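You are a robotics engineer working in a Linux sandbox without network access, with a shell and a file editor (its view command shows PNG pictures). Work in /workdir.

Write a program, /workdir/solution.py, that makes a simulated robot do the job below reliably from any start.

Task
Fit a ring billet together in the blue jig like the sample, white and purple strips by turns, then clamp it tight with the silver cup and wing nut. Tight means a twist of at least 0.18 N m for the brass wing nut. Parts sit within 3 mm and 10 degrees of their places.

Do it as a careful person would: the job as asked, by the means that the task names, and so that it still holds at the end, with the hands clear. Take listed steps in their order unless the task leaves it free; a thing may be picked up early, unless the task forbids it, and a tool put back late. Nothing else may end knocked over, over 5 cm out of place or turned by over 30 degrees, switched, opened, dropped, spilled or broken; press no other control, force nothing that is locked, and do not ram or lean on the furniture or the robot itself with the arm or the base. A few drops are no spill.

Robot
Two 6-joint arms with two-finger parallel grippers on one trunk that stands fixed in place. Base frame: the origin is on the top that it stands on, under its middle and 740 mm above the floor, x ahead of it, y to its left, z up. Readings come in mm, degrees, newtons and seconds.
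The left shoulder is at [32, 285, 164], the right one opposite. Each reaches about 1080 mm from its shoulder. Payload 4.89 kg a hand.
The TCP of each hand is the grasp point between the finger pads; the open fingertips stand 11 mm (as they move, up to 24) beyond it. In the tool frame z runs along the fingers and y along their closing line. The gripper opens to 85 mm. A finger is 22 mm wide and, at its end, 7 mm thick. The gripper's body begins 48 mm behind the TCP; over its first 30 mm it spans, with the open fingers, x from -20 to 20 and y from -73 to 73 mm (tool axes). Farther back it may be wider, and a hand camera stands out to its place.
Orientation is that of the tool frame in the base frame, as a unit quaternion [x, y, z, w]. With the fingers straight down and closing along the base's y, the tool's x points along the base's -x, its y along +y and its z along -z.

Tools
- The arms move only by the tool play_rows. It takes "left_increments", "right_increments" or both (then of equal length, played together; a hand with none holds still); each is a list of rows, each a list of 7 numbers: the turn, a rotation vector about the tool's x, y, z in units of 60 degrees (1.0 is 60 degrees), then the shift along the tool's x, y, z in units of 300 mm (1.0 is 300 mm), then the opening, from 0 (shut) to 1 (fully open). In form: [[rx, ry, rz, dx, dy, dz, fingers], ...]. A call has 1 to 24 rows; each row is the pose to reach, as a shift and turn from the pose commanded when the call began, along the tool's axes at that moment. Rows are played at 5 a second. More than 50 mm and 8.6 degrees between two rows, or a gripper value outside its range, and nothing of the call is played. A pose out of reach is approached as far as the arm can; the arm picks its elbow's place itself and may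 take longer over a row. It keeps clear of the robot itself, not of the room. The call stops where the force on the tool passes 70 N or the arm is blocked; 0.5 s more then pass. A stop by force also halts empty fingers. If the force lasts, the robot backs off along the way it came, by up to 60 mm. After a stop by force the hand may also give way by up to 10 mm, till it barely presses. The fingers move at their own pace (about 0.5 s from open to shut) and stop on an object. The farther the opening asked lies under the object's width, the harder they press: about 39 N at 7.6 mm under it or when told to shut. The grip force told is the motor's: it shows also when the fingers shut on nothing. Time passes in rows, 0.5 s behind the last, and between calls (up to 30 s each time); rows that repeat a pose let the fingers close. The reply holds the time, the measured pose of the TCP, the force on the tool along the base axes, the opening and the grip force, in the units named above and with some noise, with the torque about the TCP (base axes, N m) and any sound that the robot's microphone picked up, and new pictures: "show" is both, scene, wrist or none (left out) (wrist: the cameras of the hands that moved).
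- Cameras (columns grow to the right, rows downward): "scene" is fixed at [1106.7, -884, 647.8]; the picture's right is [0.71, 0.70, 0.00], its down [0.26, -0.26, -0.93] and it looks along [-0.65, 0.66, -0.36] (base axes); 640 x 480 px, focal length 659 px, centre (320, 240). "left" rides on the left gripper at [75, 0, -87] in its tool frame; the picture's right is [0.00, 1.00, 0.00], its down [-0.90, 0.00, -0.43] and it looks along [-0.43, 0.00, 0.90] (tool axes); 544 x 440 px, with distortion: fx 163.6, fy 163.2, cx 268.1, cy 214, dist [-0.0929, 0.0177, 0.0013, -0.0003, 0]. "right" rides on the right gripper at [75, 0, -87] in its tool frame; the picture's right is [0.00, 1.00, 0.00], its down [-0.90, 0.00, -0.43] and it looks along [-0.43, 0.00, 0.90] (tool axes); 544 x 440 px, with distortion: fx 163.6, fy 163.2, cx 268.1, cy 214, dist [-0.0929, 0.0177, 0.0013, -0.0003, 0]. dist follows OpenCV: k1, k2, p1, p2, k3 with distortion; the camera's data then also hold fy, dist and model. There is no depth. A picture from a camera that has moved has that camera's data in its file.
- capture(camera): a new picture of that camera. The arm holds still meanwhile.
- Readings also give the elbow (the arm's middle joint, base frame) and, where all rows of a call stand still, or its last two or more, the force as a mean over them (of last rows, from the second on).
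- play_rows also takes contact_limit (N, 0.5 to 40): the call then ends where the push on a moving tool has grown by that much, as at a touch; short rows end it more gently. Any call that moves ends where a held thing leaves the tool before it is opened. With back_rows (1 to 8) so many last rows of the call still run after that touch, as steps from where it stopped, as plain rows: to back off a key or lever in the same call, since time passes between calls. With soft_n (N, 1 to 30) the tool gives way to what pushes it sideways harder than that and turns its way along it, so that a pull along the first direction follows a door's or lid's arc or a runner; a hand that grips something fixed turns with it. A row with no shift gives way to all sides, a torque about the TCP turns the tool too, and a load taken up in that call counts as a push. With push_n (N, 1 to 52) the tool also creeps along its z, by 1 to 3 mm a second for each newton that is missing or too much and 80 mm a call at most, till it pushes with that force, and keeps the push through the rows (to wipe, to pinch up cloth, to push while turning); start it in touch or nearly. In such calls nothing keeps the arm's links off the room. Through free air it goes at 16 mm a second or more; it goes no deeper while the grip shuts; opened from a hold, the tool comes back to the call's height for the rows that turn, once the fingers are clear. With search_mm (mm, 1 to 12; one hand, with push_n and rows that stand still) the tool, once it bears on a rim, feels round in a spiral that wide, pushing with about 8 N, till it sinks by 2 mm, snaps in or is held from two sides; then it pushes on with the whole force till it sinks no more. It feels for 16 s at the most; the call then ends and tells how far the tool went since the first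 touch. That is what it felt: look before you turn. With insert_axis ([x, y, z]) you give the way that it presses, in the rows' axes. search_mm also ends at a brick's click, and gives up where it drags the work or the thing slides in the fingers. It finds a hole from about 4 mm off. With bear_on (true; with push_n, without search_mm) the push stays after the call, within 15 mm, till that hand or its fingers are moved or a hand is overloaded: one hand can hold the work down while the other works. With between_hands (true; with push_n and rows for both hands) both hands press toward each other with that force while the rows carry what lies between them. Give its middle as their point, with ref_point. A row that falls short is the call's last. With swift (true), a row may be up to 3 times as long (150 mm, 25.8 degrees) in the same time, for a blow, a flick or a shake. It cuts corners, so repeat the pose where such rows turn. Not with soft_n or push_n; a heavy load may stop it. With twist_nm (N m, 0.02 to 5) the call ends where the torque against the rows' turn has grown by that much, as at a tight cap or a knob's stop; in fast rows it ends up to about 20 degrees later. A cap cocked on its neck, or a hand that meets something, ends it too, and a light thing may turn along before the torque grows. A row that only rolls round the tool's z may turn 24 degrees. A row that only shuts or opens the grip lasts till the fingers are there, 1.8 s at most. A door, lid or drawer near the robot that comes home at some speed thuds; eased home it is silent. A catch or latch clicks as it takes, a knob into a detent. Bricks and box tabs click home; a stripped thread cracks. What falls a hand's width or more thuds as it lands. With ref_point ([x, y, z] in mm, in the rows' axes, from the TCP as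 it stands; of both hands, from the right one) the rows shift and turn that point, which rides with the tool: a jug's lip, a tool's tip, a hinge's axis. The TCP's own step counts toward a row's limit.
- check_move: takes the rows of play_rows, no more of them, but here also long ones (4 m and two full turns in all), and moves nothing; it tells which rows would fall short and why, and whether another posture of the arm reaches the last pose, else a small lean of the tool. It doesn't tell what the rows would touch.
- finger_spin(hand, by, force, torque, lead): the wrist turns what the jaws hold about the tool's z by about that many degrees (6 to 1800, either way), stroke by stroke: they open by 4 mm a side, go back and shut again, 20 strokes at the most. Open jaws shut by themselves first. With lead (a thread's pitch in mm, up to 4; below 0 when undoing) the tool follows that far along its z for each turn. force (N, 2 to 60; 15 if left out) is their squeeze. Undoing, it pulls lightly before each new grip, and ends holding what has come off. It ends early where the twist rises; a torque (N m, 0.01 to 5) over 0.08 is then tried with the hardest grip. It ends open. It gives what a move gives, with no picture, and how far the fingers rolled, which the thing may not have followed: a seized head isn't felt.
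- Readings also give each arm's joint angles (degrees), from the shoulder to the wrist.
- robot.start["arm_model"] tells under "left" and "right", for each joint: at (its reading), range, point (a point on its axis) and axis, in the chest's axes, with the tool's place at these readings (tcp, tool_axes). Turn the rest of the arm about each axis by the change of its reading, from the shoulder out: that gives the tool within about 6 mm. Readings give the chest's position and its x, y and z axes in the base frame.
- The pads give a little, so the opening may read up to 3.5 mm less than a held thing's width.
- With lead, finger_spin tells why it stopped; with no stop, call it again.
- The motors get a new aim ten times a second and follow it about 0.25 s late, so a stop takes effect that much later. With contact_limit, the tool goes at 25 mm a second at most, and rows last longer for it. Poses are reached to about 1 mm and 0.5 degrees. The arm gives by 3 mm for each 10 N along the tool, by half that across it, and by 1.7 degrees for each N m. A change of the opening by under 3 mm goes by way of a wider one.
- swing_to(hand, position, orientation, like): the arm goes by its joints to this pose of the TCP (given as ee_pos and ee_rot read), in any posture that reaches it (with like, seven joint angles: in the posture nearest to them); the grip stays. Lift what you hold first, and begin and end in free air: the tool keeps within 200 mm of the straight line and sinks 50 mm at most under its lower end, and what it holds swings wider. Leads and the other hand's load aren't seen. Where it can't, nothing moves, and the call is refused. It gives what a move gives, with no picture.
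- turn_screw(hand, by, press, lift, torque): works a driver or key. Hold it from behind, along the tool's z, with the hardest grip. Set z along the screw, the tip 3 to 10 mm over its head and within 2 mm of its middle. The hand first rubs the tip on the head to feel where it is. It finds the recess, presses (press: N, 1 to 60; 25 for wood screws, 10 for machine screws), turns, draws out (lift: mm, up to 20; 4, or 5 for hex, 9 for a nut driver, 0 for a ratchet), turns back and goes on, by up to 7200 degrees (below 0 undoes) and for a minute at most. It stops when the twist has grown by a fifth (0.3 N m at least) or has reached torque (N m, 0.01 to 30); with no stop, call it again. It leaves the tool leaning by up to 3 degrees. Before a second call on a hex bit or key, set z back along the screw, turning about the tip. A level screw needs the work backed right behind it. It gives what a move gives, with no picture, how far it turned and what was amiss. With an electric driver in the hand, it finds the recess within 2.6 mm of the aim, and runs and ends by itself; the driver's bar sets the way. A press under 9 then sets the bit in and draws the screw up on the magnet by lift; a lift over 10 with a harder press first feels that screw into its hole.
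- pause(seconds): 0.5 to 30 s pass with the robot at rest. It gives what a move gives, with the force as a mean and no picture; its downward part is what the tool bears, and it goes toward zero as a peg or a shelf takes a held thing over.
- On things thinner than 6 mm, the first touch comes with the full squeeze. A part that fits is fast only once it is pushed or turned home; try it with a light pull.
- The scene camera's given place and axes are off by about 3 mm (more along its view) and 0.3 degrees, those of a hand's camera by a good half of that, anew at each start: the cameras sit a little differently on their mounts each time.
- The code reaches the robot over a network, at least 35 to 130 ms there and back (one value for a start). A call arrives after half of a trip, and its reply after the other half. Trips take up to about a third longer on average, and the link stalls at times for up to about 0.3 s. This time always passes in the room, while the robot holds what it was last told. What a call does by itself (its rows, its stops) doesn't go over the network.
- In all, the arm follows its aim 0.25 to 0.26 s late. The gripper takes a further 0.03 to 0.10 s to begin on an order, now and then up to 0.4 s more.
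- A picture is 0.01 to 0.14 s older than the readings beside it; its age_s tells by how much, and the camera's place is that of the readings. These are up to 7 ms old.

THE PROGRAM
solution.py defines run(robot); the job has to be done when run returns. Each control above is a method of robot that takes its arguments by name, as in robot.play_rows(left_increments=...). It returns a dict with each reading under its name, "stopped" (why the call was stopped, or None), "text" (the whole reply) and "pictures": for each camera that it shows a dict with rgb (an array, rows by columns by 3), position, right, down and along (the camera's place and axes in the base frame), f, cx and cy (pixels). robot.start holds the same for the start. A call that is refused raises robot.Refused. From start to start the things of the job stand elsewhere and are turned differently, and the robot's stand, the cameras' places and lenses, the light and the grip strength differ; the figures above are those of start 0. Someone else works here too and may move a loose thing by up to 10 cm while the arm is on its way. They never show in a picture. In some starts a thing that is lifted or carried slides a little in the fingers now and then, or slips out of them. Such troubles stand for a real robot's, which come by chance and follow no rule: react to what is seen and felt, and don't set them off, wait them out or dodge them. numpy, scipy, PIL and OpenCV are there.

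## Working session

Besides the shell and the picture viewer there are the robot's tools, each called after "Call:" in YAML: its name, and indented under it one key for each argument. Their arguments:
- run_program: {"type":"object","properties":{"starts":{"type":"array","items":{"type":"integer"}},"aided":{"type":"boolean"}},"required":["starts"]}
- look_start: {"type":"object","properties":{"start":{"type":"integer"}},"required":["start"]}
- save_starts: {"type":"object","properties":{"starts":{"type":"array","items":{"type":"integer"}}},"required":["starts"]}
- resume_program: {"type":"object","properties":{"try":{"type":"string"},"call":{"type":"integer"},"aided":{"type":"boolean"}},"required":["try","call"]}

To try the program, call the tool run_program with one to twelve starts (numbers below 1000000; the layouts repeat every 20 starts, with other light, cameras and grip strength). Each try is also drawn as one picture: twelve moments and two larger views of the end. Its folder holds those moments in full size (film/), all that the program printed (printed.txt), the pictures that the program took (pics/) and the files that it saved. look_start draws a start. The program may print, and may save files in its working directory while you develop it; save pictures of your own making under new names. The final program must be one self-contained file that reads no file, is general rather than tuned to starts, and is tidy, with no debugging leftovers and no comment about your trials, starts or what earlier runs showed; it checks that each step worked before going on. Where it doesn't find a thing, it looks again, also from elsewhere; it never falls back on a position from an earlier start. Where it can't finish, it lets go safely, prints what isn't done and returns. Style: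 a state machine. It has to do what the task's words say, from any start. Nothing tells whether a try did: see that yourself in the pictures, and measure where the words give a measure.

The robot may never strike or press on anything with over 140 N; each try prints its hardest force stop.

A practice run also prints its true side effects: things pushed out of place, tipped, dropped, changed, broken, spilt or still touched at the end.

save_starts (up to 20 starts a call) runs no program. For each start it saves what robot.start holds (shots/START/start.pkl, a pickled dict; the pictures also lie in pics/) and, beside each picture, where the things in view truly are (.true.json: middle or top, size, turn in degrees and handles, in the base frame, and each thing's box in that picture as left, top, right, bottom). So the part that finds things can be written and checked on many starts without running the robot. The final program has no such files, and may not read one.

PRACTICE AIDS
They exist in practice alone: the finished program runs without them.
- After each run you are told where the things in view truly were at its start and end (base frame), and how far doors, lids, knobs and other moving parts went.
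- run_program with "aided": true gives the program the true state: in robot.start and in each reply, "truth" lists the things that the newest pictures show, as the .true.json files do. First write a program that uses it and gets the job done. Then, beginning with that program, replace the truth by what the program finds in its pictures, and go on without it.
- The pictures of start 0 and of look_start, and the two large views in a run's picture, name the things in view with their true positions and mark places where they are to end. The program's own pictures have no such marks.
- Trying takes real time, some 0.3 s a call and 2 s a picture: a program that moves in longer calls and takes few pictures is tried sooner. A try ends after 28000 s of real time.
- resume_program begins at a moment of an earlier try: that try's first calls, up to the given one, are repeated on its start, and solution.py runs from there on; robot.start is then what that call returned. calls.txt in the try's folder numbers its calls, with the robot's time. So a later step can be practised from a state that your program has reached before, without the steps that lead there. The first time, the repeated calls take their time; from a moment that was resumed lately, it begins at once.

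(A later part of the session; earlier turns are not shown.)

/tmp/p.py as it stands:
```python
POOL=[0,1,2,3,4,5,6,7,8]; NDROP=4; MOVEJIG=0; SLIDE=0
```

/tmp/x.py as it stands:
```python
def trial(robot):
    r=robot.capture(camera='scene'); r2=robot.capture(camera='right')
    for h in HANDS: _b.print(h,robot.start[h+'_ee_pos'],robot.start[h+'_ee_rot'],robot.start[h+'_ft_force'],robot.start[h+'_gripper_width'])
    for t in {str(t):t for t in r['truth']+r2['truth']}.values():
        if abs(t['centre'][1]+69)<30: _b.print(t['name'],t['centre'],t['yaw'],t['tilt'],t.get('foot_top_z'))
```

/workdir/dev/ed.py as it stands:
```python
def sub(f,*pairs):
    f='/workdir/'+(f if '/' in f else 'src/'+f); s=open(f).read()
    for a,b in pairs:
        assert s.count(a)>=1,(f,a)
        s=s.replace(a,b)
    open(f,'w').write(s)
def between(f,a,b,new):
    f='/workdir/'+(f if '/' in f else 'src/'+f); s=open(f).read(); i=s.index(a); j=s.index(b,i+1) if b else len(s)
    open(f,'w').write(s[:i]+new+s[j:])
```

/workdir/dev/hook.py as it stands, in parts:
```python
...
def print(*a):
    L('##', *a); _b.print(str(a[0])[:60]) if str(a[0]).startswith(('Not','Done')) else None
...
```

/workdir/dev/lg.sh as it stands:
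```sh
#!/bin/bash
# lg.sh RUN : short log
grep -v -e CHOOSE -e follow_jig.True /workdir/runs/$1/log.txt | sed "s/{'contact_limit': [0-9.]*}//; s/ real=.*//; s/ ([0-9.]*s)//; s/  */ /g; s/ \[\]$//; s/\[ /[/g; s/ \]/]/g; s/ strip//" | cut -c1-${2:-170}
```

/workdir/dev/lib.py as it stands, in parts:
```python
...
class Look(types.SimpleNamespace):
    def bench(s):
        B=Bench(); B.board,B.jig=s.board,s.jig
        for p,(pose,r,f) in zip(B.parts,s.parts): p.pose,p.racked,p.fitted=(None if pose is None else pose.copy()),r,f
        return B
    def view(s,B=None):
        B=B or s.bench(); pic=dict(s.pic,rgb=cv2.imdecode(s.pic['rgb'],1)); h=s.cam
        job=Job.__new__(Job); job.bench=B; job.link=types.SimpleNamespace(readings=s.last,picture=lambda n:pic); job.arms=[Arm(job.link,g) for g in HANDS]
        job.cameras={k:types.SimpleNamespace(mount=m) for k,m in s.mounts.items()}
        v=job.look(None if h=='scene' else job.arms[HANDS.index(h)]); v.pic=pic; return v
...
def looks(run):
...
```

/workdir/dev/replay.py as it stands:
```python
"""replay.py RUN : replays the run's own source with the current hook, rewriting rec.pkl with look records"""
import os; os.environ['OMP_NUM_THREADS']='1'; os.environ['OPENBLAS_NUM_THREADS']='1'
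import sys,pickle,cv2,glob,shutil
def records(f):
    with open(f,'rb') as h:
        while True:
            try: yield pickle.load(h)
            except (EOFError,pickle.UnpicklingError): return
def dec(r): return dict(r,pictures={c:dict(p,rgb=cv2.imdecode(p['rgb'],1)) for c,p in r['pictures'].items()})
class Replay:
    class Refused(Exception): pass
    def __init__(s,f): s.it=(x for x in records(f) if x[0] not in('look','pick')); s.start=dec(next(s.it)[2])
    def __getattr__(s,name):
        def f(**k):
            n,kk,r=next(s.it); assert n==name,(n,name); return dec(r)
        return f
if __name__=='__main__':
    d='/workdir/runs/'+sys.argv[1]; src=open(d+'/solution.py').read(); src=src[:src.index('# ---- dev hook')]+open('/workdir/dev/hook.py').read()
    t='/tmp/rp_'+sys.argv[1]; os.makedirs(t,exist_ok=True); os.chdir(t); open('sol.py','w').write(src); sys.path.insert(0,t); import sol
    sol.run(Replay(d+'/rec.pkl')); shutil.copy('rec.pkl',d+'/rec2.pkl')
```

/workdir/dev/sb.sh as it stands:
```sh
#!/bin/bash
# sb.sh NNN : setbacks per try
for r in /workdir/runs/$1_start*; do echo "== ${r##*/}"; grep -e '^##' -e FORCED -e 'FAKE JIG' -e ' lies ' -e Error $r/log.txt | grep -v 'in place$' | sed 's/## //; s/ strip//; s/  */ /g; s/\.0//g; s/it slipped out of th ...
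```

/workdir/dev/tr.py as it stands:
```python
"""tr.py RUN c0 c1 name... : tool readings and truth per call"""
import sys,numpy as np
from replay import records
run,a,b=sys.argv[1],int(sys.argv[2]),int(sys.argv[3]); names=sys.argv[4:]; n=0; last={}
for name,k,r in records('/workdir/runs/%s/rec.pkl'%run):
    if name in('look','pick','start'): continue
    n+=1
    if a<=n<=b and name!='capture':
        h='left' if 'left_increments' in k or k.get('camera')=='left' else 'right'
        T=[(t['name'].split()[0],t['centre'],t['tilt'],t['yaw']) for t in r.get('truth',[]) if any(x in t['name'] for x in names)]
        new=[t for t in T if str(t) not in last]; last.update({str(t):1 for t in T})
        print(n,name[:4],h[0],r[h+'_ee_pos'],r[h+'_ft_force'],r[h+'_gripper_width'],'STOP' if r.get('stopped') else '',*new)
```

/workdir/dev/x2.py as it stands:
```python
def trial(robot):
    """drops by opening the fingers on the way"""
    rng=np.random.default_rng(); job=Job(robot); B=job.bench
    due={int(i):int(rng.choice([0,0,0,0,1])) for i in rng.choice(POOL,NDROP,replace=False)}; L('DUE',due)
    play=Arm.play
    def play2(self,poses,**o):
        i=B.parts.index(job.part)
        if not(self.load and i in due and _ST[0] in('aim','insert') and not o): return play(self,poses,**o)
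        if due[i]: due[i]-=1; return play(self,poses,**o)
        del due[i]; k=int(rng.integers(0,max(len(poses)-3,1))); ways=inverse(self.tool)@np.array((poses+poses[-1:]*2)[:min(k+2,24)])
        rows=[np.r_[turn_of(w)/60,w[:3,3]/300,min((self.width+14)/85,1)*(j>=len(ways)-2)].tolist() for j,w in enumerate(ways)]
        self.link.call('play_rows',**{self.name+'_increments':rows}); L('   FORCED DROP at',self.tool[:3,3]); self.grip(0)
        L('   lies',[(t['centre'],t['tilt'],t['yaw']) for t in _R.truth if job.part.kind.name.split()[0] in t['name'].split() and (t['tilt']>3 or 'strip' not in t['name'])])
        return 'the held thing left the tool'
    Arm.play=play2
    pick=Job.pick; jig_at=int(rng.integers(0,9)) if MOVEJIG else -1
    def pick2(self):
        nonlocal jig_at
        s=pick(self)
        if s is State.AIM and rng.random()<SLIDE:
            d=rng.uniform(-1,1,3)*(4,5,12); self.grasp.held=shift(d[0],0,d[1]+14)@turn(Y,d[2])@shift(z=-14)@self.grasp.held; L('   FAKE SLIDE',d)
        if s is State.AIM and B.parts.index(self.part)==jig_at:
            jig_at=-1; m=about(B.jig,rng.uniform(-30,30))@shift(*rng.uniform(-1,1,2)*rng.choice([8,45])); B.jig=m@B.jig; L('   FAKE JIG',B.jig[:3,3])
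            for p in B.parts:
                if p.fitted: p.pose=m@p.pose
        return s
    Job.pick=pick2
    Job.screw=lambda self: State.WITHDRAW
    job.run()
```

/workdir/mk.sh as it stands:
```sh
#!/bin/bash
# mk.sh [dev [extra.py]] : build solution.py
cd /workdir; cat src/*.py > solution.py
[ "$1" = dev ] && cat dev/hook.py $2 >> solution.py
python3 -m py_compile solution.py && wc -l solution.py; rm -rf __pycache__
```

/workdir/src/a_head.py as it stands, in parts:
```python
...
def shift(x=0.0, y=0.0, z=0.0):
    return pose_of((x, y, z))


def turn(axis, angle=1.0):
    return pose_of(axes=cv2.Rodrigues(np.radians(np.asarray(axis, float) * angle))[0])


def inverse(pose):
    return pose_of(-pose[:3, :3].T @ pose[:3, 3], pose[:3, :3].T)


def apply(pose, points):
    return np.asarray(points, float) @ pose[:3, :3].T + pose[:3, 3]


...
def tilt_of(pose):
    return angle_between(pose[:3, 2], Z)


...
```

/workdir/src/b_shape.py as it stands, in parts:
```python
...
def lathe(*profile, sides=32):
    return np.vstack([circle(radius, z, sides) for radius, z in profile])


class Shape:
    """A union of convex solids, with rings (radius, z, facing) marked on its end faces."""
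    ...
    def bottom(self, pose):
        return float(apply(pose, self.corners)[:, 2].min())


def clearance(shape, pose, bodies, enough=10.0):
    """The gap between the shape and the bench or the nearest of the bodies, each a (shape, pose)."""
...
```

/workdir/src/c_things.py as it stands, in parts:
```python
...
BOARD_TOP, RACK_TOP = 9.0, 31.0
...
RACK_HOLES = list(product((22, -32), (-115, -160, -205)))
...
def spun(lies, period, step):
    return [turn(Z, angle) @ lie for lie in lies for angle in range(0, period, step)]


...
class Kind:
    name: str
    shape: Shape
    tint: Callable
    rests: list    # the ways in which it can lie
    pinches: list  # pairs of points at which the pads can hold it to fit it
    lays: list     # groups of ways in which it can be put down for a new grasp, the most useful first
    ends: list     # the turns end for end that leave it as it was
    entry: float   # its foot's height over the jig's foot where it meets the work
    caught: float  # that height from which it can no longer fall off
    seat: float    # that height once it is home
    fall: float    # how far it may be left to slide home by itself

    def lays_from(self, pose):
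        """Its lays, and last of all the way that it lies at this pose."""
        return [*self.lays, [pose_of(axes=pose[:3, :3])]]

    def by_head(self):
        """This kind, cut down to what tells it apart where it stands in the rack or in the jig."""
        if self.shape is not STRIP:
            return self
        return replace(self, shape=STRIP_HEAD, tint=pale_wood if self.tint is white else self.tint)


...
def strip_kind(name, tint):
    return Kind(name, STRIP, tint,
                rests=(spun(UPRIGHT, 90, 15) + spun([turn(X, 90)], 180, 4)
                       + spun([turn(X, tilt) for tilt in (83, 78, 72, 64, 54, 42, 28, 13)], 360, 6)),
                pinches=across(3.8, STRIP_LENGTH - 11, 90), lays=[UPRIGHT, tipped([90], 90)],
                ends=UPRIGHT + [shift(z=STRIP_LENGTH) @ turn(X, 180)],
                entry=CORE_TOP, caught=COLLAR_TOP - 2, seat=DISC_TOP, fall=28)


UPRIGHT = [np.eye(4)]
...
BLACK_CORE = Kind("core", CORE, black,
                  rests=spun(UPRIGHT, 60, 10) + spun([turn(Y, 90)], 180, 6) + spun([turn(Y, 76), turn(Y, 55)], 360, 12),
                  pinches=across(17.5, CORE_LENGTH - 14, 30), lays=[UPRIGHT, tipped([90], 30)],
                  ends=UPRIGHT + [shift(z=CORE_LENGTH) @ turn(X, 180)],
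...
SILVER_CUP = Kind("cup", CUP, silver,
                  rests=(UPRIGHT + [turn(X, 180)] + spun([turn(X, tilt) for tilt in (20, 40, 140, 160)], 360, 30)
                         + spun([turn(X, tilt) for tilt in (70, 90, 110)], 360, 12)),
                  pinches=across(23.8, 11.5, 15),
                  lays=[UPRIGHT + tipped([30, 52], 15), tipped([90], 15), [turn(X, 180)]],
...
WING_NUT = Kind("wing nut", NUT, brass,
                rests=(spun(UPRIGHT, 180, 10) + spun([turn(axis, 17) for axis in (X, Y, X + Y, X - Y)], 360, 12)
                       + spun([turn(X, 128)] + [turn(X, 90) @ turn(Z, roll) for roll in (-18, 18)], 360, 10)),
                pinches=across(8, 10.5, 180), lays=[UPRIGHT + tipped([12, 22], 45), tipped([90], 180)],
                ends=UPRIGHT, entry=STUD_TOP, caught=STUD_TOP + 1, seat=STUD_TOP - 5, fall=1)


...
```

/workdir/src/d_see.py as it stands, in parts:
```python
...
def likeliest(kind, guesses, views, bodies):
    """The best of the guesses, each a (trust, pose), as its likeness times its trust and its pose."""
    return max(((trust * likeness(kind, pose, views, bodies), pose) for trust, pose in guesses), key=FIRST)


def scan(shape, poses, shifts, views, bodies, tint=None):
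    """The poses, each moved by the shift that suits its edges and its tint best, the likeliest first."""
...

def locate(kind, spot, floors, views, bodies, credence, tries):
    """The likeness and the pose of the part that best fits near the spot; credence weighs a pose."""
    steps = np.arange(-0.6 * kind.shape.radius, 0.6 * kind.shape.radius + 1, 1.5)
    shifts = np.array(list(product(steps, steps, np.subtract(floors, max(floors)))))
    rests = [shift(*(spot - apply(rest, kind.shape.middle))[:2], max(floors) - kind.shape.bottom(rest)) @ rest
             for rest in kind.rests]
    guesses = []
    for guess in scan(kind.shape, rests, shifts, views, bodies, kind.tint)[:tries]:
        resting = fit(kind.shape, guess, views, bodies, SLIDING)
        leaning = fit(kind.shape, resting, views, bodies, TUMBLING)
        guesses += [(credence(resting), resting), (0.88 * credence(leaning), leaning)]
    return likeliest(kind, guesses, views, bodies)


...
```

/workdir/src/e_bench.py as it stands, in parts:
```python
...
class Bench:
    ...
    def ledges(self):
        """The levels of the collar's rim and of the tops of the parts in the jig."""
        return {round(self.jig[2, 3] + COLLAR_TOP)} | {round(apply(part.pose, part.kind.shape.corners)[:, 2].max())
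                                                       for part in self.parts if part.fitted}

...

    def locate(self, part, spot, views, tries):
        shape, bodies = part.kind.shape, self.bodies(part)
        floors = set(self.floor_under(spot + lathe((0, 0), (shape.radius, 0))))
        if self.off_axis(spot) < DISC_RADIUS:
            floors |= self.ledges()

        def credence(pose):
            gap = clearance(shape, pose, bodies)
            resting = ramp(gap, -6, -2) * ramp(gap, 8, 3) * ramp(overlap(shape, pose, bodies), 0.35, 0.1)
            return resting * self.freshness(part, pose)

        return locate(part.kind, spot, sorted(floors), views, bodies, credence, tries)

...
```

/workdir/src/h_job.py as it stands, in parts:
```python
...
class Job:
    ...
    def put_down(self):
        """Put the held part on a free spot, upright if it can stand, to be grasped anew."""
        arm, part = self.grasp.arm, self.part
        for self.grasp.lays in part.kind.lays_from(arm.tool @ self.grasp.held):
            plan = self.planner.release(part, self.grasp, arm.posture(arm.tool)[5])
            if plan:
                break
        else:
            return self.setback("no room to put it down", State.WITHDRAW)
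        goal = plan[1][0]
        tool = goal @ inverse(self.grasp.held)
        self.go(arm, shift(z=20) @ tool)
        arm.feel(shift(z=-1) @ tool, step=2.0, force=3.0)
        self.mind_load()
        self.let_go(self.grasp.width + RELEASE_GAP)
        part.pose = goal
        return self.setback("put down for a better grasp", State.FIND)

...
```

```bash
cd /workdir/dev; python3 - <<'E'
from ed import *
sub('c_things.py',('''    rests: list    # the ways in which it can lie
''','''    rests: list    # the ways in which it can lie on the flat
    leans: list    # the ways in which it can lean on something
'''),
('''                rests=(spun(UPRIGHT, 90, 15) + spun([turn(X, 90)], 180, 4)
                       + spun([turn(X, tilt) for tilt in (83, 78, 72, 64, 54, 42, 28, 13)], 360, 6)),
''','''                rests=spun(UPRIGHT, 90, 15) + spun([turn(X, 90)], 180, 4),
                leans=spun([turn(X, tilt) for tilt in (83, 78, 72, 64, 54, 42, 28, 13)], 360, 6),
'''),
('''180, 6) + spun([turn(Y, 76), turn(Y, 55)], 360, 12),
''','''180, 6),
                  leans=spun([turn(Y, tilt) for tilt in (76, 55, 20)], 360, 12),
'''),
('''                  rests=(UPRIGHT + [turn(X, 180)] + spun([turn(X, tilt) for tilt in (20, 40, 140, 160)], 360, 30)
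                         + spun([turn(X, tilt) for tilt in (70, 90, 110)], 360, 12)),
''','''                  rests=UPRIGHT + [turn(X, 180)] + spun([turn(X, 90)], 360, 12),
                  leans=(spun([turn(X, tilt) for tilt in (20, 40, 140, 160)], 360, 30)
                         + spun([turn(X, 70), turn(X, 110)], 360, 12)),
'''),
('''                rests=(spun(UPRIGHT, 180, 10) + spun([turn(axis, 17) for axis in (X, Y, X + Y, X - Y)], 360, 12)
                       + spun([turn(X, 128)] + [turn(X, 90) @ turn(Z, roll) for roll in (-18, 18)], 360, 10)),
''','''                rests=(spun(UPRIGHT, 180, 10)
                       + spun([turn(X, 128)] + [turn(X, 90) @ turn(Z, roll) for roll in (-18, 18)], 360, 10)),
                leans=spun([turn(X, tilt) @ spin for tilt in (18, 42) for spin in spun(UPRIGHT, 180, 45)]
                           + [turn(X, 66), turn(X, 155)], 360, 12),
'''))
sub('d_see.py',('def locate(kind, spot, floors,','def locate(kind, lies, spot, floors,'),
('''    rests = [shift(*(spot - apply(rest, kind.shape.middle))[:2], max(floors) - kind.shape.bottom(rest)) @ rest
             for rest in kind.rests]
''','''    poses = [shift(*(spot - apply(lie, kind.shape.middle))[:2], max(floors) - kind.shape.bottom(lie)) @ lie
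             for lie in lies]
'''),('scan(kind.shape, rests, shifts','scan(kind.shape, poses, shifts'))
sub('e_bench.py',('''            floors |= self.ledges()
''','''            floors |= self.ledges()
        around = Shape([lathe((shape.radius + 8, min(floors) + 1), (shape.radius + 8, 100), sides=12)])
        open_ground = clearance(around, shift(*spot[:2]), bodies) > 0 and RACK_TOP not in floors
        lies = part.kind.rests + ([] if open_ground else part.kind.leans)
'''),('locate(part.kind, spot, sorted','locate(part.kind, lies, spot, sorted'))
E
cat > t29.py <<'E'
"""locate regression on all FIND looks"""
from lib import *
res=[]
for run in [r for r in sorted(glob.glob('/workdir/runs/0[12]*_start*')) if r[14:17] in('013','015','016','017','022','023')][int(sys.argv[1])::2]:
    run=os.path.basename(run); Ls=looks(run); g=[]; done=set()
    for l in Ls:
        if l.state!='find': g=[]; continue
        g.append(l)
        if l.cam!='scene': continue
        ls,g=g,[]; B=l.bench(); part=B.parts[l.part]; spot=apply(part.pose,part.kind.shape.middle)
        T=[t for x in ls for t in x.truth if part.kind.name.split()[0] in t['name'].split() and np.linalg.norm(spot-t['centre'])<25]
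        key=(l.part,tuple(T[0]['centre']) if T else None)
        if key in done: continue
        done.add(key); V=[x.view(B) for x in ls]; s,p=B.locate(part,spot,V,8); c=apply(p,part.kind.shape.middle)
        T=sorted([t for x in ls for t in x.truth if part.kind.name.split()[0] in t['name'].split() and np.linalg.norm(spot-t['centre'])<50],key=lambda t:np.linalg.norm(c-t['centre']))
        e=np.linalg.norm(c-T[0]['centre']) if T else -1; res.append(s)
        if T and (e>1.8 or s<.22) or not T and s>.11: print(run,l.i,part.kind.name,T and T[0]['tilt'],'%.2f err %.1f tilt %.0f'%(s,e,tilt_of(p)),flush=True)
print(len(res))
E
(python3 t29.py 0 > /tmp/o0 2>&1 &  python3 t29.py 1 > /tmp/o1 2>&1; wait); cat /tmp/o0 /tmp/o1
```

```text
016_start81 65 white strip [] 0.15 err -1.0 tilt 28
016_start81 107 white strip 10 0.19 err 22.3 tilt 13
016_start86 70 white strip 90 0.48 err 9.2 tilt 90
016_start86 116 purple strip [] 0.26 err -1.0 tilt 72
017_start103 57 white strip 22 0.34 err 13.1 tilt 22
017_start116 34 white strip 33 0.46 err 11.4 tilt 33
88
016_start92 103 purple strip 6 0.28 err 21.4 tilt 10
85
```

```bash
cd /workdir/dev; python3 - <<'E'
from ed import *
sub('e_bench.py',('''        return locate(part.kind, lies, spot, sorted(floors), views, bodies, credence, tries)
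''','''        score, pose = locate(part.kind, lies, spot, sorted(floors), views, bodies, credence, tries)
        from_hole = np.linalg.norm((inverse(self.board) @ pose)[:2, 3] - RACK_HOLES, axis=1).min()
        if part in self.strips and tilt_of(pose) < 50 and from_hole < 9:
            sunken = [(1.0, pose @ shift(z=-depth)) for depth in np.arange(RACK_TOP - BOARD_TOP + 2)]
            pose = likeliest(part.kind.by_head(), sunken, views, bodies)[1]
        return score, pose
'''),('''    def locate(self, part, spot, views, tries):
''','''    def locate(self, part, spot, views, tries):
        """The likeness and the pose of the part near the spot; a strip's foot may be in a hole of the rack."""
'''))
E
sed "s/('013','015','016','017','022','023')/('016','017')/; s/e>1.8 or s<.22/e>1.8 or s<.22 or 0<T[0]['tilt']<50/" t29.py > /tmp/t.py; (PYTHONPATH=. python3 /tmp/t.py 0 > /tmp/o0 2>&1 &  PYTHONPATH=. python3 /tmp/t.py 1 > /tmp/o1 2>&1; wait); cat /tmp/o0 /tmp/o1
```

```text
Traceback (most recent call last):
  File "/tmp/t.py", line 2, in <module>
    from lib import *
  File "/workdir/dev/lib.py", line 3, in <module>
    from show import *
  File "/workdir/dev/show.py", line 1, in <module>
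    import sys,pickle,cv2,numpy as np,glob
ModuleNotFoundError: No module named 'cv2'
Traceback (most recent call last):
  File "/tmp/t.py", line 2, in <module>
    from lib import *
  File "/workdir/dev/lib.py", line 3, in <module>
    from show import *
  File "/workdir/dev/show.py", line 1, in <module>
    import sys,pickle,cv2,numpy as np,glob
ModuleNotFoundError: No module named 'cv2'
```

```bash
cd /workdir/dev; cp /tmp/t.py t34.py; (python3 t34.py 0 > /tmp/o0 2>&1 &  python3 t34.py 1 > /tmp/o1 2>&1; wait); cat /tmp/o0 /tmp/o1
```

```text
016_start81 65 white strip [] 0.15 err -1.0 tilt 28
016_start81 107 white strip 10 0.19 err 0.7 tilt 13
016_start86 70 white strip 90 0.48 err 9.2 tilt 90
016_start86 116 purple strip [] 0.26 err -1.0 tilt 72
017_start103 57 white strip 22 0.34 err 1.2 tilt 22
017_start103 136 wing nut 16 0.32 err 0.4 tilt 18
017_start116 34 white strip 33 0.46 err 0.9 tilt 33
44
016_start92 103 purple strip 6 0.28 err 1.3 tilt 10
017_start108 122 cup 22 0.52 err 0.8 tilt 20
37
```

```bash
cd /workdir; sed -i "s/in('aim','insert')/in('pick','aim','insert','put_down')/; s/\[0,0,0,0,1\]/[0,1,1,1,1,1,2]/" dev/x2.py; echo "POOL=[0,1,3,4,5,6,7,8]; NDROP=5; MOVEJIG=0; SLIDE=0" > /tmp/p.py; cat /tmp/p.py dev/x2.py > /tmp/x.py; ./mk.sh dev /tmp/x.py
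```

```text
1906 solution.py
```

Call:
run_program:
  starts: [120,122,125,129,131,139]
  aided: true

```text
start 120: the program ran to its end; ended at 1891 s after 921 calls; force stops 0; side effects: rb nut on the floor; picture: runs/023_start120/film.png
truly, at the start (base frame, mm): blue billet jig middle [298.0, -3.0, 64.0], turned -135.0 degrees; slotted black core middle [138.0, -140.0, 30.0], turned -146.0 degrees; white maple strip middle [304.0, -195.0, 46.0], turned 90.0 degrees; purple purpleheart strip middle [304.0, -150.0, 46.0], turned 90.0 degrees; white maple strip middle [250.0, -150.0, 46.0], turned 90.0 degrees; purple purpleheart strip middle [304.0, -105.0, 46.0], turned 90.0 degrees; white maple strip middle [250.0, -105.0, 46.0], turned 90.0 degrees; purple purpleheart strip middle [250.0, -195.0, 46.0], turned 90.0 degrees; silver clamp cup middle [397.0, 172.0, 8.0], turned -118.0 degrees; brass wing nut middle [248.0, 335.0, 10.0], turned 169.0 degrees; glued sample billet middle [232.0, 210.0, 46.0], turned 90.0 degrees; ring billet board middle [282.0, 10.0, 16.0], turned 90.0 degrees
truly, at the end (base frame, mm): blue billet jig middle [298.0, -3.0, 64.0], turned -135.0 degrees; slotted black core middle [298.0, -3.0, 55.0], turned -150.0 degrees; purple purpleheart strip middle [298.0, -18.0, 62.0], turned 90.0 degrees; white maple strip middle [310.0, -11.0, 62.0], turned 59.0 degrees; purple purpleheart strip middle [310.0, 4.0, 62.0], turned 120.0 degrees; silver clamp cup middle [298.0, -2.0, 98.0], turned -144.0 degrees
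Not done: a wing nut is not in place; the wing nut is not ti

start 122: the program ran to its end; ended at 1531 s after 660 calls; force stops 0; side effects: none; picture: runs/023_start122/film.png
truly, at the start (base frame, mm): blue billet jig middle [206.0, -47.0, 64.0], turned 45.0 degrees; slotted black core middle [373.0, -228.0, 30.0], turned 100.0 degrees; white maple strip middle [254.0, -245.0, 46.0], turned 90.0 degrees; purple purpleheart strip middle [254.0, -200.0, 46.0], turned 90.0 degrees; white maple strip middle [200.0, -200.0, 46.0], turned 90.0 degrees; purple purpleheart strip middle [254.0, -155.0, 46.0], turned 90.0 degrees; white maple strip middle [200.0, -155.0, 46.0], turned 90.0 degrees; purple purpleheart strip middle [200.0, -245.0, 46.0], turned 90.0 degrees; silver clamp cup middle [274.0, 72.0, 17.0], turned 90.0 degrees; brass wing nut middle [397.0, 143.0, 10.0], turned -163.0 degrees
truly, at the end (base frame, mm): blue billet jig middle [206.0, -47.0, 64.0], turned 45.0 degrees; slotted black core middle [206.0, -48.0, 55.0], turned 145.0 degrees; white maple strip middle [218.0, -55.0, 62.0], turned 146.0 degrees; purple purpleheart strip middle [250.0, -200.0, 46.0], turned 90.0 degrees; white maple strip middle [207.0, -32.0, 62.0], turned 86.0 degrees; purple purpleheart strip middle [193.0, -39.0, 62.0], turned 56.0 degrees; white maple strip middle [137.0, -216.0, 4.0], turned 138.0 degrees; purple purpleheart strip middle [220.0, -41.0, 62.0], turned 115.0 degrees; silver clamp cup middle [274.0, 72.0, 17.0], turned 90.0 degrees; brass wing nut middle [397.0, 143.0, 10.0], turned -163.0 degrees
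Not done: a white strip is not in place; a purple strip is n

start 125: the program ran to its end; ended at 830 s after 494 calls; force stops 0; side effects: none; picture: runs/023_start125/film.png
truly, at the start (base frame, mm): blue billet jig middle [332.0, 60.0, 64.0], turned 90.0 degrees; slotted black core middle [193.0, 122.0, 18.0], turned 3.0 degrees; white maple strip middle [354.0, -145.0, 46.0], turned 90.0 degrees; purple purpleheart strip middle [354.0, -100.0, 46.0], turned 90.0 degrees; white maple strip middle [300.0, -100.0, 46.0], turned 90.0 degrees; purple purpleheart strip middle [354.0, -55.0, 46.0], turned 90.0 degrees; white maple strip middle [300.0, -55.0, 46.0], turned 90.0 degrees; purple purpleheart strip middle [300.0, -145.0, 46.0], turned 90.0 degrees; silver clamp cup middle [490.0, 135.0, 8.0], turned -40.0 degrees; brass wing nut middle [510.0, 216.0, 10.0], turned 85.0 degrees; ring billet board middle [332.0, 60.0, 16.0], turned 90.0 degrees; glued sample billet middle [282.0, 260.0, 46.0], turned 90.0 degrees
truly, at the end (base frame, mm): blue billet jig middle [332.0, 60.0, 64.0], turned 90.0 degrees; slotted black core middle [331.0, 60.0, 55.0], turned -147.0 degrees; white maple strip middle [332.0, 46.0, 62.0], turned -178.0 degrees; white maple strip middle [344.0, 68.0, 62.0], turned 122.0 degrees; purple purpleheart strip middle [344.0, 53.0, 62.0], turned 61.0 degrees; silver clamp cup middle [332.0, 60.0, 98.0], turned 15.0 degrees; brass wing nut middle [332.0, 60.0, 123.0], turned -78.0 degrees
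Not done: a wing nut is not in place; the wing nut is not ti

start 129: the program ran to its end; ended at 1142 s after 659 calls; force stops 0; side effects: none; picture: runs/023_start129/film.png
truly, at the start (base frame, mm): blue billet jig middle [303.0, 6.0, 64.0], turned 53.0 degrees; slotted black core middle [447.0, -46.0, 30.0], turned 88.0 degrees; white maple strip middle [354.0, -245.0, 46.0], turned 90.0 degrees; purple purpleheart strip middle [354.0, -200.0, 46.0], turned 90.0 degrees; white maple strip middle [300.0, -200.0, 46.0], turned 90.0 degrees; purple purpleheart strip middle [354.0, -155.0, 46.0], turned 90.0 degrees; white maple strip middle [300.0, -155.0, 46.0], turned 90.0 degrees; purple purpleheart strip middle [300.0, -245.0, 46.0], turned 90.0 degrees; silver clamp cup middle [483.0, 40.0, 8.0], turned -122.0 degrees; brass wing nut middle [382.0, 196.0, 19.0], turned 79.0 degrees; glued sample billet middle [282.0, 160.0, 46.0], turned 90.0 degrees; ring billet board middle [332.0, -40.0, 16.0], turned 90.0 degrees
truly, at the end (base frame, mm): blue billet jig middle [303.0, 6.0, 64.0], turned 53.0 degrees; slotted black core middle [303.0, 6.0, 55.0], turned -91.0 degrees; white maple strip middle [316.0, 13.0, 62.0], turned 119.0 degrees; white maple strip middle [303.0, -8.0, 62.0], turned 89.0 degrees; purple purpleheart strip middle [315.0, -1.0, 62.0], turned 64.0 degrees; silver clamp cup middle [303.0, 7.0, 98.0], turned -130.0 degrees; brass wing nut middle [303.0, 6.0, 123.0], turned -94.0 degrees
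Not done: a wing nut is not in place; the wing nut is not ti

start 131: the program ran to its end; ended at 1385 s after 700 calls; force stops 1, the hardest at 70 N; side effects: none; picture: runs/023_start131/film.png
truly, at the start (base frame, mm): blue billet jig middle [259.0, 81.0, 64.0], turned -8.0 degrees; slotted black core middle [265.0, 442.0, 30.0], turned -30.0 degrees; white maple strip middle [304.0, -95.0, 46.0], turned 90.0 degrees; purple purpleheart strip middle [304.0, -50.0, 46.0], turned 90.0 degrees; white maple strip middle [250.0, -50.0, 46.0], turned 90.0 degrees; purple purpleheart strip middle [304.0, -5.0, 46.0], turned 90.0 degrees; white maple strip middle [250.0, -5.0, 46.0], turned 90.0 degrees; purple purpleheart strip middle [250.0, -95.0, 46.0], turned 90.0 degrees; silver clamp cup middle [415.0, 184.0, 8.0], turned -132.0 degrees; brass wing nut middle [314.0, 306.0, 19.0], turned -89.0 degrees
truly, at the end (base frame, mm): blue billet jig middle [259.0, 81.0, 64.0], turned -9.0 degrees; slotted black core middle [258.0, 81.0, 55.0], turned -105.0 degrees; white maple strip middle [255.0, 67.0, 62.0], turned 164.0 degrees; white maple strip middle [273.0, 85.0, 62.0], turned 105.0 degrees; purple purpleheart strip middle [269.0, 71.0, 62.0], turned 46.0 degrees; silver clamp cup middle [258.0, 81.0, 98.0], turned -162.0 degrees; brass wing nut middle [259.0, 81.0, 123.0], turned 101.0 degrees
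Not done: a wing nut is not in place; the wing nut is not ti

start 139: the program ran to its end; ended at 929 s after 536 calls; force stops 0; side effects: none; picture: runs/023_start139/film.png
truly, at the start (base frame, mm): blue billet jig middle [250.0, 21.0, 64.0], turned -179.0 degrees; slotted black core middle [169.0, -124.0, 30.0], turned -42.0 degrees; white maple strip middle [304.0, -195.0, 46.0], turned 90.0 degrees; purple purpleheart strip middle [304.0, -150.0, 46.0], turned 90.0 degrees; white maple strip middle [250.0, -150.0, 46.0], turned 90.0 degrees; purple purpleheart strip middle [304.0, -105.0, 46.0], turned 90.0 degrees; white maple strip middle [250.0, -105.0, 46.0], turned 90.0 degrees; purple purpleheart strip middle [250.0, -195.0, 46.0], turned 90.0 degrees; silver clamp cup middle [361.0, 149.0, 17.0], turned 126.0 degrees; brass wing nut middle [339.0, 270.0, 9.0], turned -14.0 degrees; glued sample billet middle [232.0, 210.0, 46.0], turned 90.0 degrees; ring billet board middle [282.0, 10.0, 16.0], turned 90.0 degrees
truly, at the end (base frame, mm): blue billet jig middle [250.0, 21.0, 64.0], turned -179.0 degrees; slotted black core middle [250.0, 21.0, 55.0], turned -30.0 degrees; white maple strip middle [250.0, 6.0, 62.0], turned -1.0 degrees; purple purpleheart strip middle [262.0, 14.0, 62.0], turned 148.0 degrees; silver clamp cup middle [250.0, 21.0, 98.0], turned 99.0 degrees; brass wing nut middle [250.0, 21.0, 123.0], turned -94.0 degrees
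Not done: a wing nut is not in place; the wing nut is not ti
```

```bash
cd /workdir/dev; ./sb.sh 023 | sed 's/Not done.*//; s/put down for a better grasp/PD/g; s/FD;lies //g'; grep -B8 -A2 'force' ../runs/023_start131/log.txt | cut -c1-200 | head -24
```

```text
== 023_start120
[([387, -39, 9], 97, 145)];white: slipped;[];purple: slipped;[];purple: slipped;purple: it is not in the jig;[([393, 178, 8], 0, -116)];cup: slipped;[([418, 160, 10], 0, 126)];wing nut: PD;10 wing nut: not found;
== 023_start122
[([228, -31, 114], 23, 110)];white: slipped;white: it missed its seat;[([202, -159, 46], 11, 89)];white: slipped;[([250, -200, 46], 9, 90)];purple: slipped;[([138, -227, 4], 90, -97)];white: slipped;white: the fingers met something on the way to it;white: the grasp missed;8 white: no room to grasp it;
== 023_start125
[([348, 199, 27], 90, -73), ([197, 60, -168], 0, 90)];core: slipped;[];white: slipped;[([371, -4, 13], 90, 102)];white: slipped;[([351, -100, 46], 5, 89)];purple: slipped;purple: it stands proud;white: it stands proud;[([473, 106, 8], 0, 24)];cup: slipped;
== 023_start129
[([504, -58, 18], 90, 77)];2 core: slipped;[([274, -125, 13], 90, -39)];white: slipped;[([296, -241, 46], 14, 89)];purple: slipped;[([364, 28, 27], 27, -112)];cup: slipped;[([382, 197, 19], 0, 79)];wing nut: slipped;wing nut: not found;2 wing nut: slipped;
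== 023_start131
[];white: slipped;[([310, 29, 20], 99, 106)];white: slipped;2 white: it is no longer there;white: the grasp missed;white: no room to grasp it;white: the grasp missed;white: no room to grasp it;[([302, 37, 25], 73, 131)];purple: slipped;purple: PD;[([303, 152, 13], 90, 15)];white: slipped;white: PD;[([262, 95, 62], 180, -15), ([254, 21, 34], 81, 163)];purple: slipped;
== 023_start139
[([395, -183, 9], 98, -106)];white: slipped;[];white: slipped;[];purple: slipped;[([361, 148, 17], 0, 126)];cup: slipped;cup: not found;[([349, 266, 8], 129, -42)];wing nut: slipped;wing nut: PD;
CHOOSE white strip c271 t=526 real=590 cpu=201
FIND white strip c271 t=526 real=590 cpu=201
    locate white strip 0.35 [287.5  22.1  27.5] tilt 88.8 yaw 90.7 | err [-22.5  -6.9   7.5] tilt 99 yaw 106.0 (13.6s)
PICK white strip c276 t=561 real=620 cpu=215
    grasp none (0.9s)
    grasp none (2.1s)
    grasp left jig=False w=74/85 at [  9.5 -11.8  36.7] pitch 91 posture [-42.6 431.3 118.3  -0.   -0.  -46.8] (2.4s)
    locate_near 0.27 d=0.5 [287.5  22.5  27.5] tilt 91.2 yaw 90.9 | err [-22.5  -6.5   7.5] tilt 99 yaw 106.0 (0.7s)
     c283 l [287.7, 28.6, 49.1] F [0.9, 0.4, 0.7] Tz 0.02 w 19.7 {} STOP ['stopped in row 1 (left hand): the force on the tool passed its limit at 70 N (the readings are from after the ']
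## white strip: the grasp missed
SURVEY white strip c285 t=593 real=644 cpu=221
```

```bash
cd /workdir/dev; ./lg.sh 023_start120 150 | sed -n '/^PICK wing/,/^SURVEY wing/p' | head -14; n=$(grep -m1 '^PUT_DOWN wing' ../runs/023_start120/log.txt | grep -o 'c[0-9]*' | head -1 | tr -d c); python3 tr.py 023_start120 $((n-3)) $((n+9)) wing; ./lg.sh 023_start122 150 | sed -n '/138.0, -227/,/no room/p' | grep -v 'locate white 0.0' | cut -c1-130
```

```text
PICK wing nut c482 t=882
 grasp none
 grasp left jig=False w=16/32 at [-3.7 -2.1 26.8] pitch 15 posture [16.5 222.8 96.5 15. -0.4 1.6]
 locate_near 0.35 d=0.3 [248.2 335.2 10.] tilt 0.0 yaw 167.8 | err [0.2 0.2 0.] tilt 0 yaw 169.0
PUT_DOWN wing nut c490 t=895
 c493 l [421.8, 158.0, 26.3] F [-0.3, 0.6, 0.2] Tz -0.04 w 16.7 STOP
 FORCED DROP at [421.8 158. 26.2]
 lies [([418.0, 160.0, 10.0], 0, 126.0)]
## wing nut: put down for a better grasp
FIND wing nut c496 t=906
 locate wing nut 0.05 [426. 165.5 8.] tilt 90.0 yaw 28.9 | err [5. 79.5 -68.] tilt 15 yaw 111.0
 locate wing nut 0.15 [90.6 -320.5 7.5] tilt 128.0 yaw -47.7 | err [-330.4 -406.5 -68.5] tilt 15 yaw 111.0
 locate wing nut 0.05 [426.3 175.1 10.] tilt 0.0 yaw 69.4 | err [5.3 89.1 -66.] tilt 15 yaw 111.0
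 locate wing nut 0.18 [25. 323.6 8.] tilt 90.0 yaw 0.5 | err [-396. 237.6 -68.] tilt 15 yaw 111.0
487 play l [255.5, 336.6, 41.0] [-0.4, 0.6, -0.3] 31.5  ('brass', [248.0, 335.0, 10.0], 0, 169.0)
488 play l [253.2, 336.2, 25.9] [-1.0, 0.9, -0.1] 31.5 
489 play l [252.4, 336.4, 26.1] [-0.5, 0.1, 0.6] 16.7  ('brass', [248.0, 335.0, 10.0], 2, 173.0)
490 play l [252.0, 336.2, 56.1] [-0.7, -0.3, -0.5] 16.7  ('brass', [247.0, 335.0, 40.0], 2, 173.0)
491 play l [423.7, 157.8, 46.9] [-0.6, 0.0, 0.3] 16.7  ('brass', [420.0, 160.0, 31.0], 2, 125.0)
492 play l [421.0, 157.2, 35.0] [0.5, 0.0, -0.6] 16.7  ('brass', [417.0, 160.0, 19.0], 2, 125.0)
493 play l [421.8, 158.0, 26.3] [-0.3, 0.6, 0.2] 16.7 STOP ('brass', [418.0, 160.0, 10.0], 2, 125.0)
494 play l [421.8, 158.0, 26.2] [0.8, -0.8, -0.2] 30.4  ('brass', [418.0, 160.0, 10.0], 0, 126.0)
495 play l [421.8, 158.0, 26.4] [0.0, -0.4, 0.5] 16.8 
496 play l [431.7, 151.2, 70.6] [0.2, -1.2, 0.2] 16.8  ('brass', [428.0, 153.0, 54.0], 0, 126.0)
497 play l [491.5, 157.8, 91.0] [0.7, 0.0, -0.2] 16.8  ('brass', [491.0, 158.0, 74.0], 15, 111.0)
499 play l [421.1, 85.9, 93.3] [0.2, 0.5, -0.6] 16.8  ('brass', [421.0, 86.0, 76.0], 15, 111.0)
 lies [([138.0, -227.0, 4.0], 90, -97.0)]
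## white: it slipped out of the fingers
SURVEY white c325 t=542
 find_in_jig 0.06 h=45.9 [206.7 -34.4 91.1] tilt 11.5 yaw 85.3 | err [-0.3 -2.4 29.1] tilt 0 yaw 86.0
 read_rack ['p']
 locate white 0.57 [137.1 -232. 3.8] tilt 90.0 yaw 172.3 | err [-0.9 -5. -0.2] tilt 90 yaw -97.0
FIND white c349 t=578
 locate white 0.61 [138. -226.9 3.8] tilt 90.0 yaw 172.2 | err [-0. 0.1 -0.2] tilt 90 yaw -97.0
PICK white c354 t=614
 grasp none
 grasp none
 grasp right jig=False w=74/81 at [3.4 16.4 37.] pitch 90 posture [12. 227. 65.8 28.5 9.7 162.7]
 locate_near 0.66 d=0.6 [137.6 -227.4 3.8] tilt 90.0 yaw 172.4 | err [-0.4 -0.4 -0.2] tilt 90 yaw -97.0
 c360 r [138.1, -226.5, 25.1] F [0.9, -0.8, 1.6] Tz -0.04 w 81.3 STOP
## white: the fingers met something on the way to it
SURVEY white c362 t=645
 find_in_jig 0.07 h=45.8 [206.8 -34.1 91.1] tilt 11.1 yaw 85.4 | err [-0.2 -2.1 29.1] tilt 0 yaw 86.0
 read_rack ['p']
 locate white 0.10 [40.4 301. 37.] tilt 0.0 yaw 43.2 | err [-166.6 333. -25.] tilt 0 yaw 86.0
 locate white 0.15 [91.2 -336.6 3.8] tilt 90.0 yaw 38.4 | err [-46.8 -109.6 -0.2] tilt 90 yaw -97.0
 locate white 0.58 [137.2 -231.8 3.8] tilt 90.0 yaw 172.2 | err [-0.8 -4.8 -0.2] tilt 90 yaw -97.0
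FIND white c392 t=693
 locate white 0.60 [137.7 -227.4 3.8] tilt 90.0 yaw 172.3 | err [-0.3 -0.4 -0.2] tilt 90 yaw -97.0
PICK white c397 t=729
 grasp none
 grasp none
 grasp none
 grasp right jig=False w=21/37 at [4.6 21.3 7.6] pitch 76 posture [20.6 243.4 70.7 30. -0.9 1.5]
 locate_near 0.66 d=1.0 [138.4 -227.2 3.8] tilt 90.0 yaw 172.8 | err [0.4 -0.2 -0.2] tilt 90 yaw -97.0
 c404 r [130.2, -255.0, 26.2] F [-0.4, -1.1, 4.1] Tz 0.03 w 0.0 {}
## white: the grasp missed
SURVEY white c406 t=763
 find_in_jig 0.08 h=45.9 [206.7 -34.4 91.1] tilt 11.6 yaw 85.4 | err [-0.3 -2.4 29.1] tilt 0 yaw 86.0
 read_rack ['p']
 locate white 0.55 [137.4 -216.6 4.1] tilt 89.4 yaw 177.4 | err [0.4 -0.6 0.1] tilt 90 yaw 138.0
FIND white c430 t=800
 locate white 0.66 [137.1 -215.8 3.8] tilt 90.0 yaw -2.6 | err [0.1 0.2 -0.2] tilt 90 yaw 138.0
PICK white c435 t=836
 grasp none
 grasp none
 grasp none
 grasp none
## white: no room to grasp it
```

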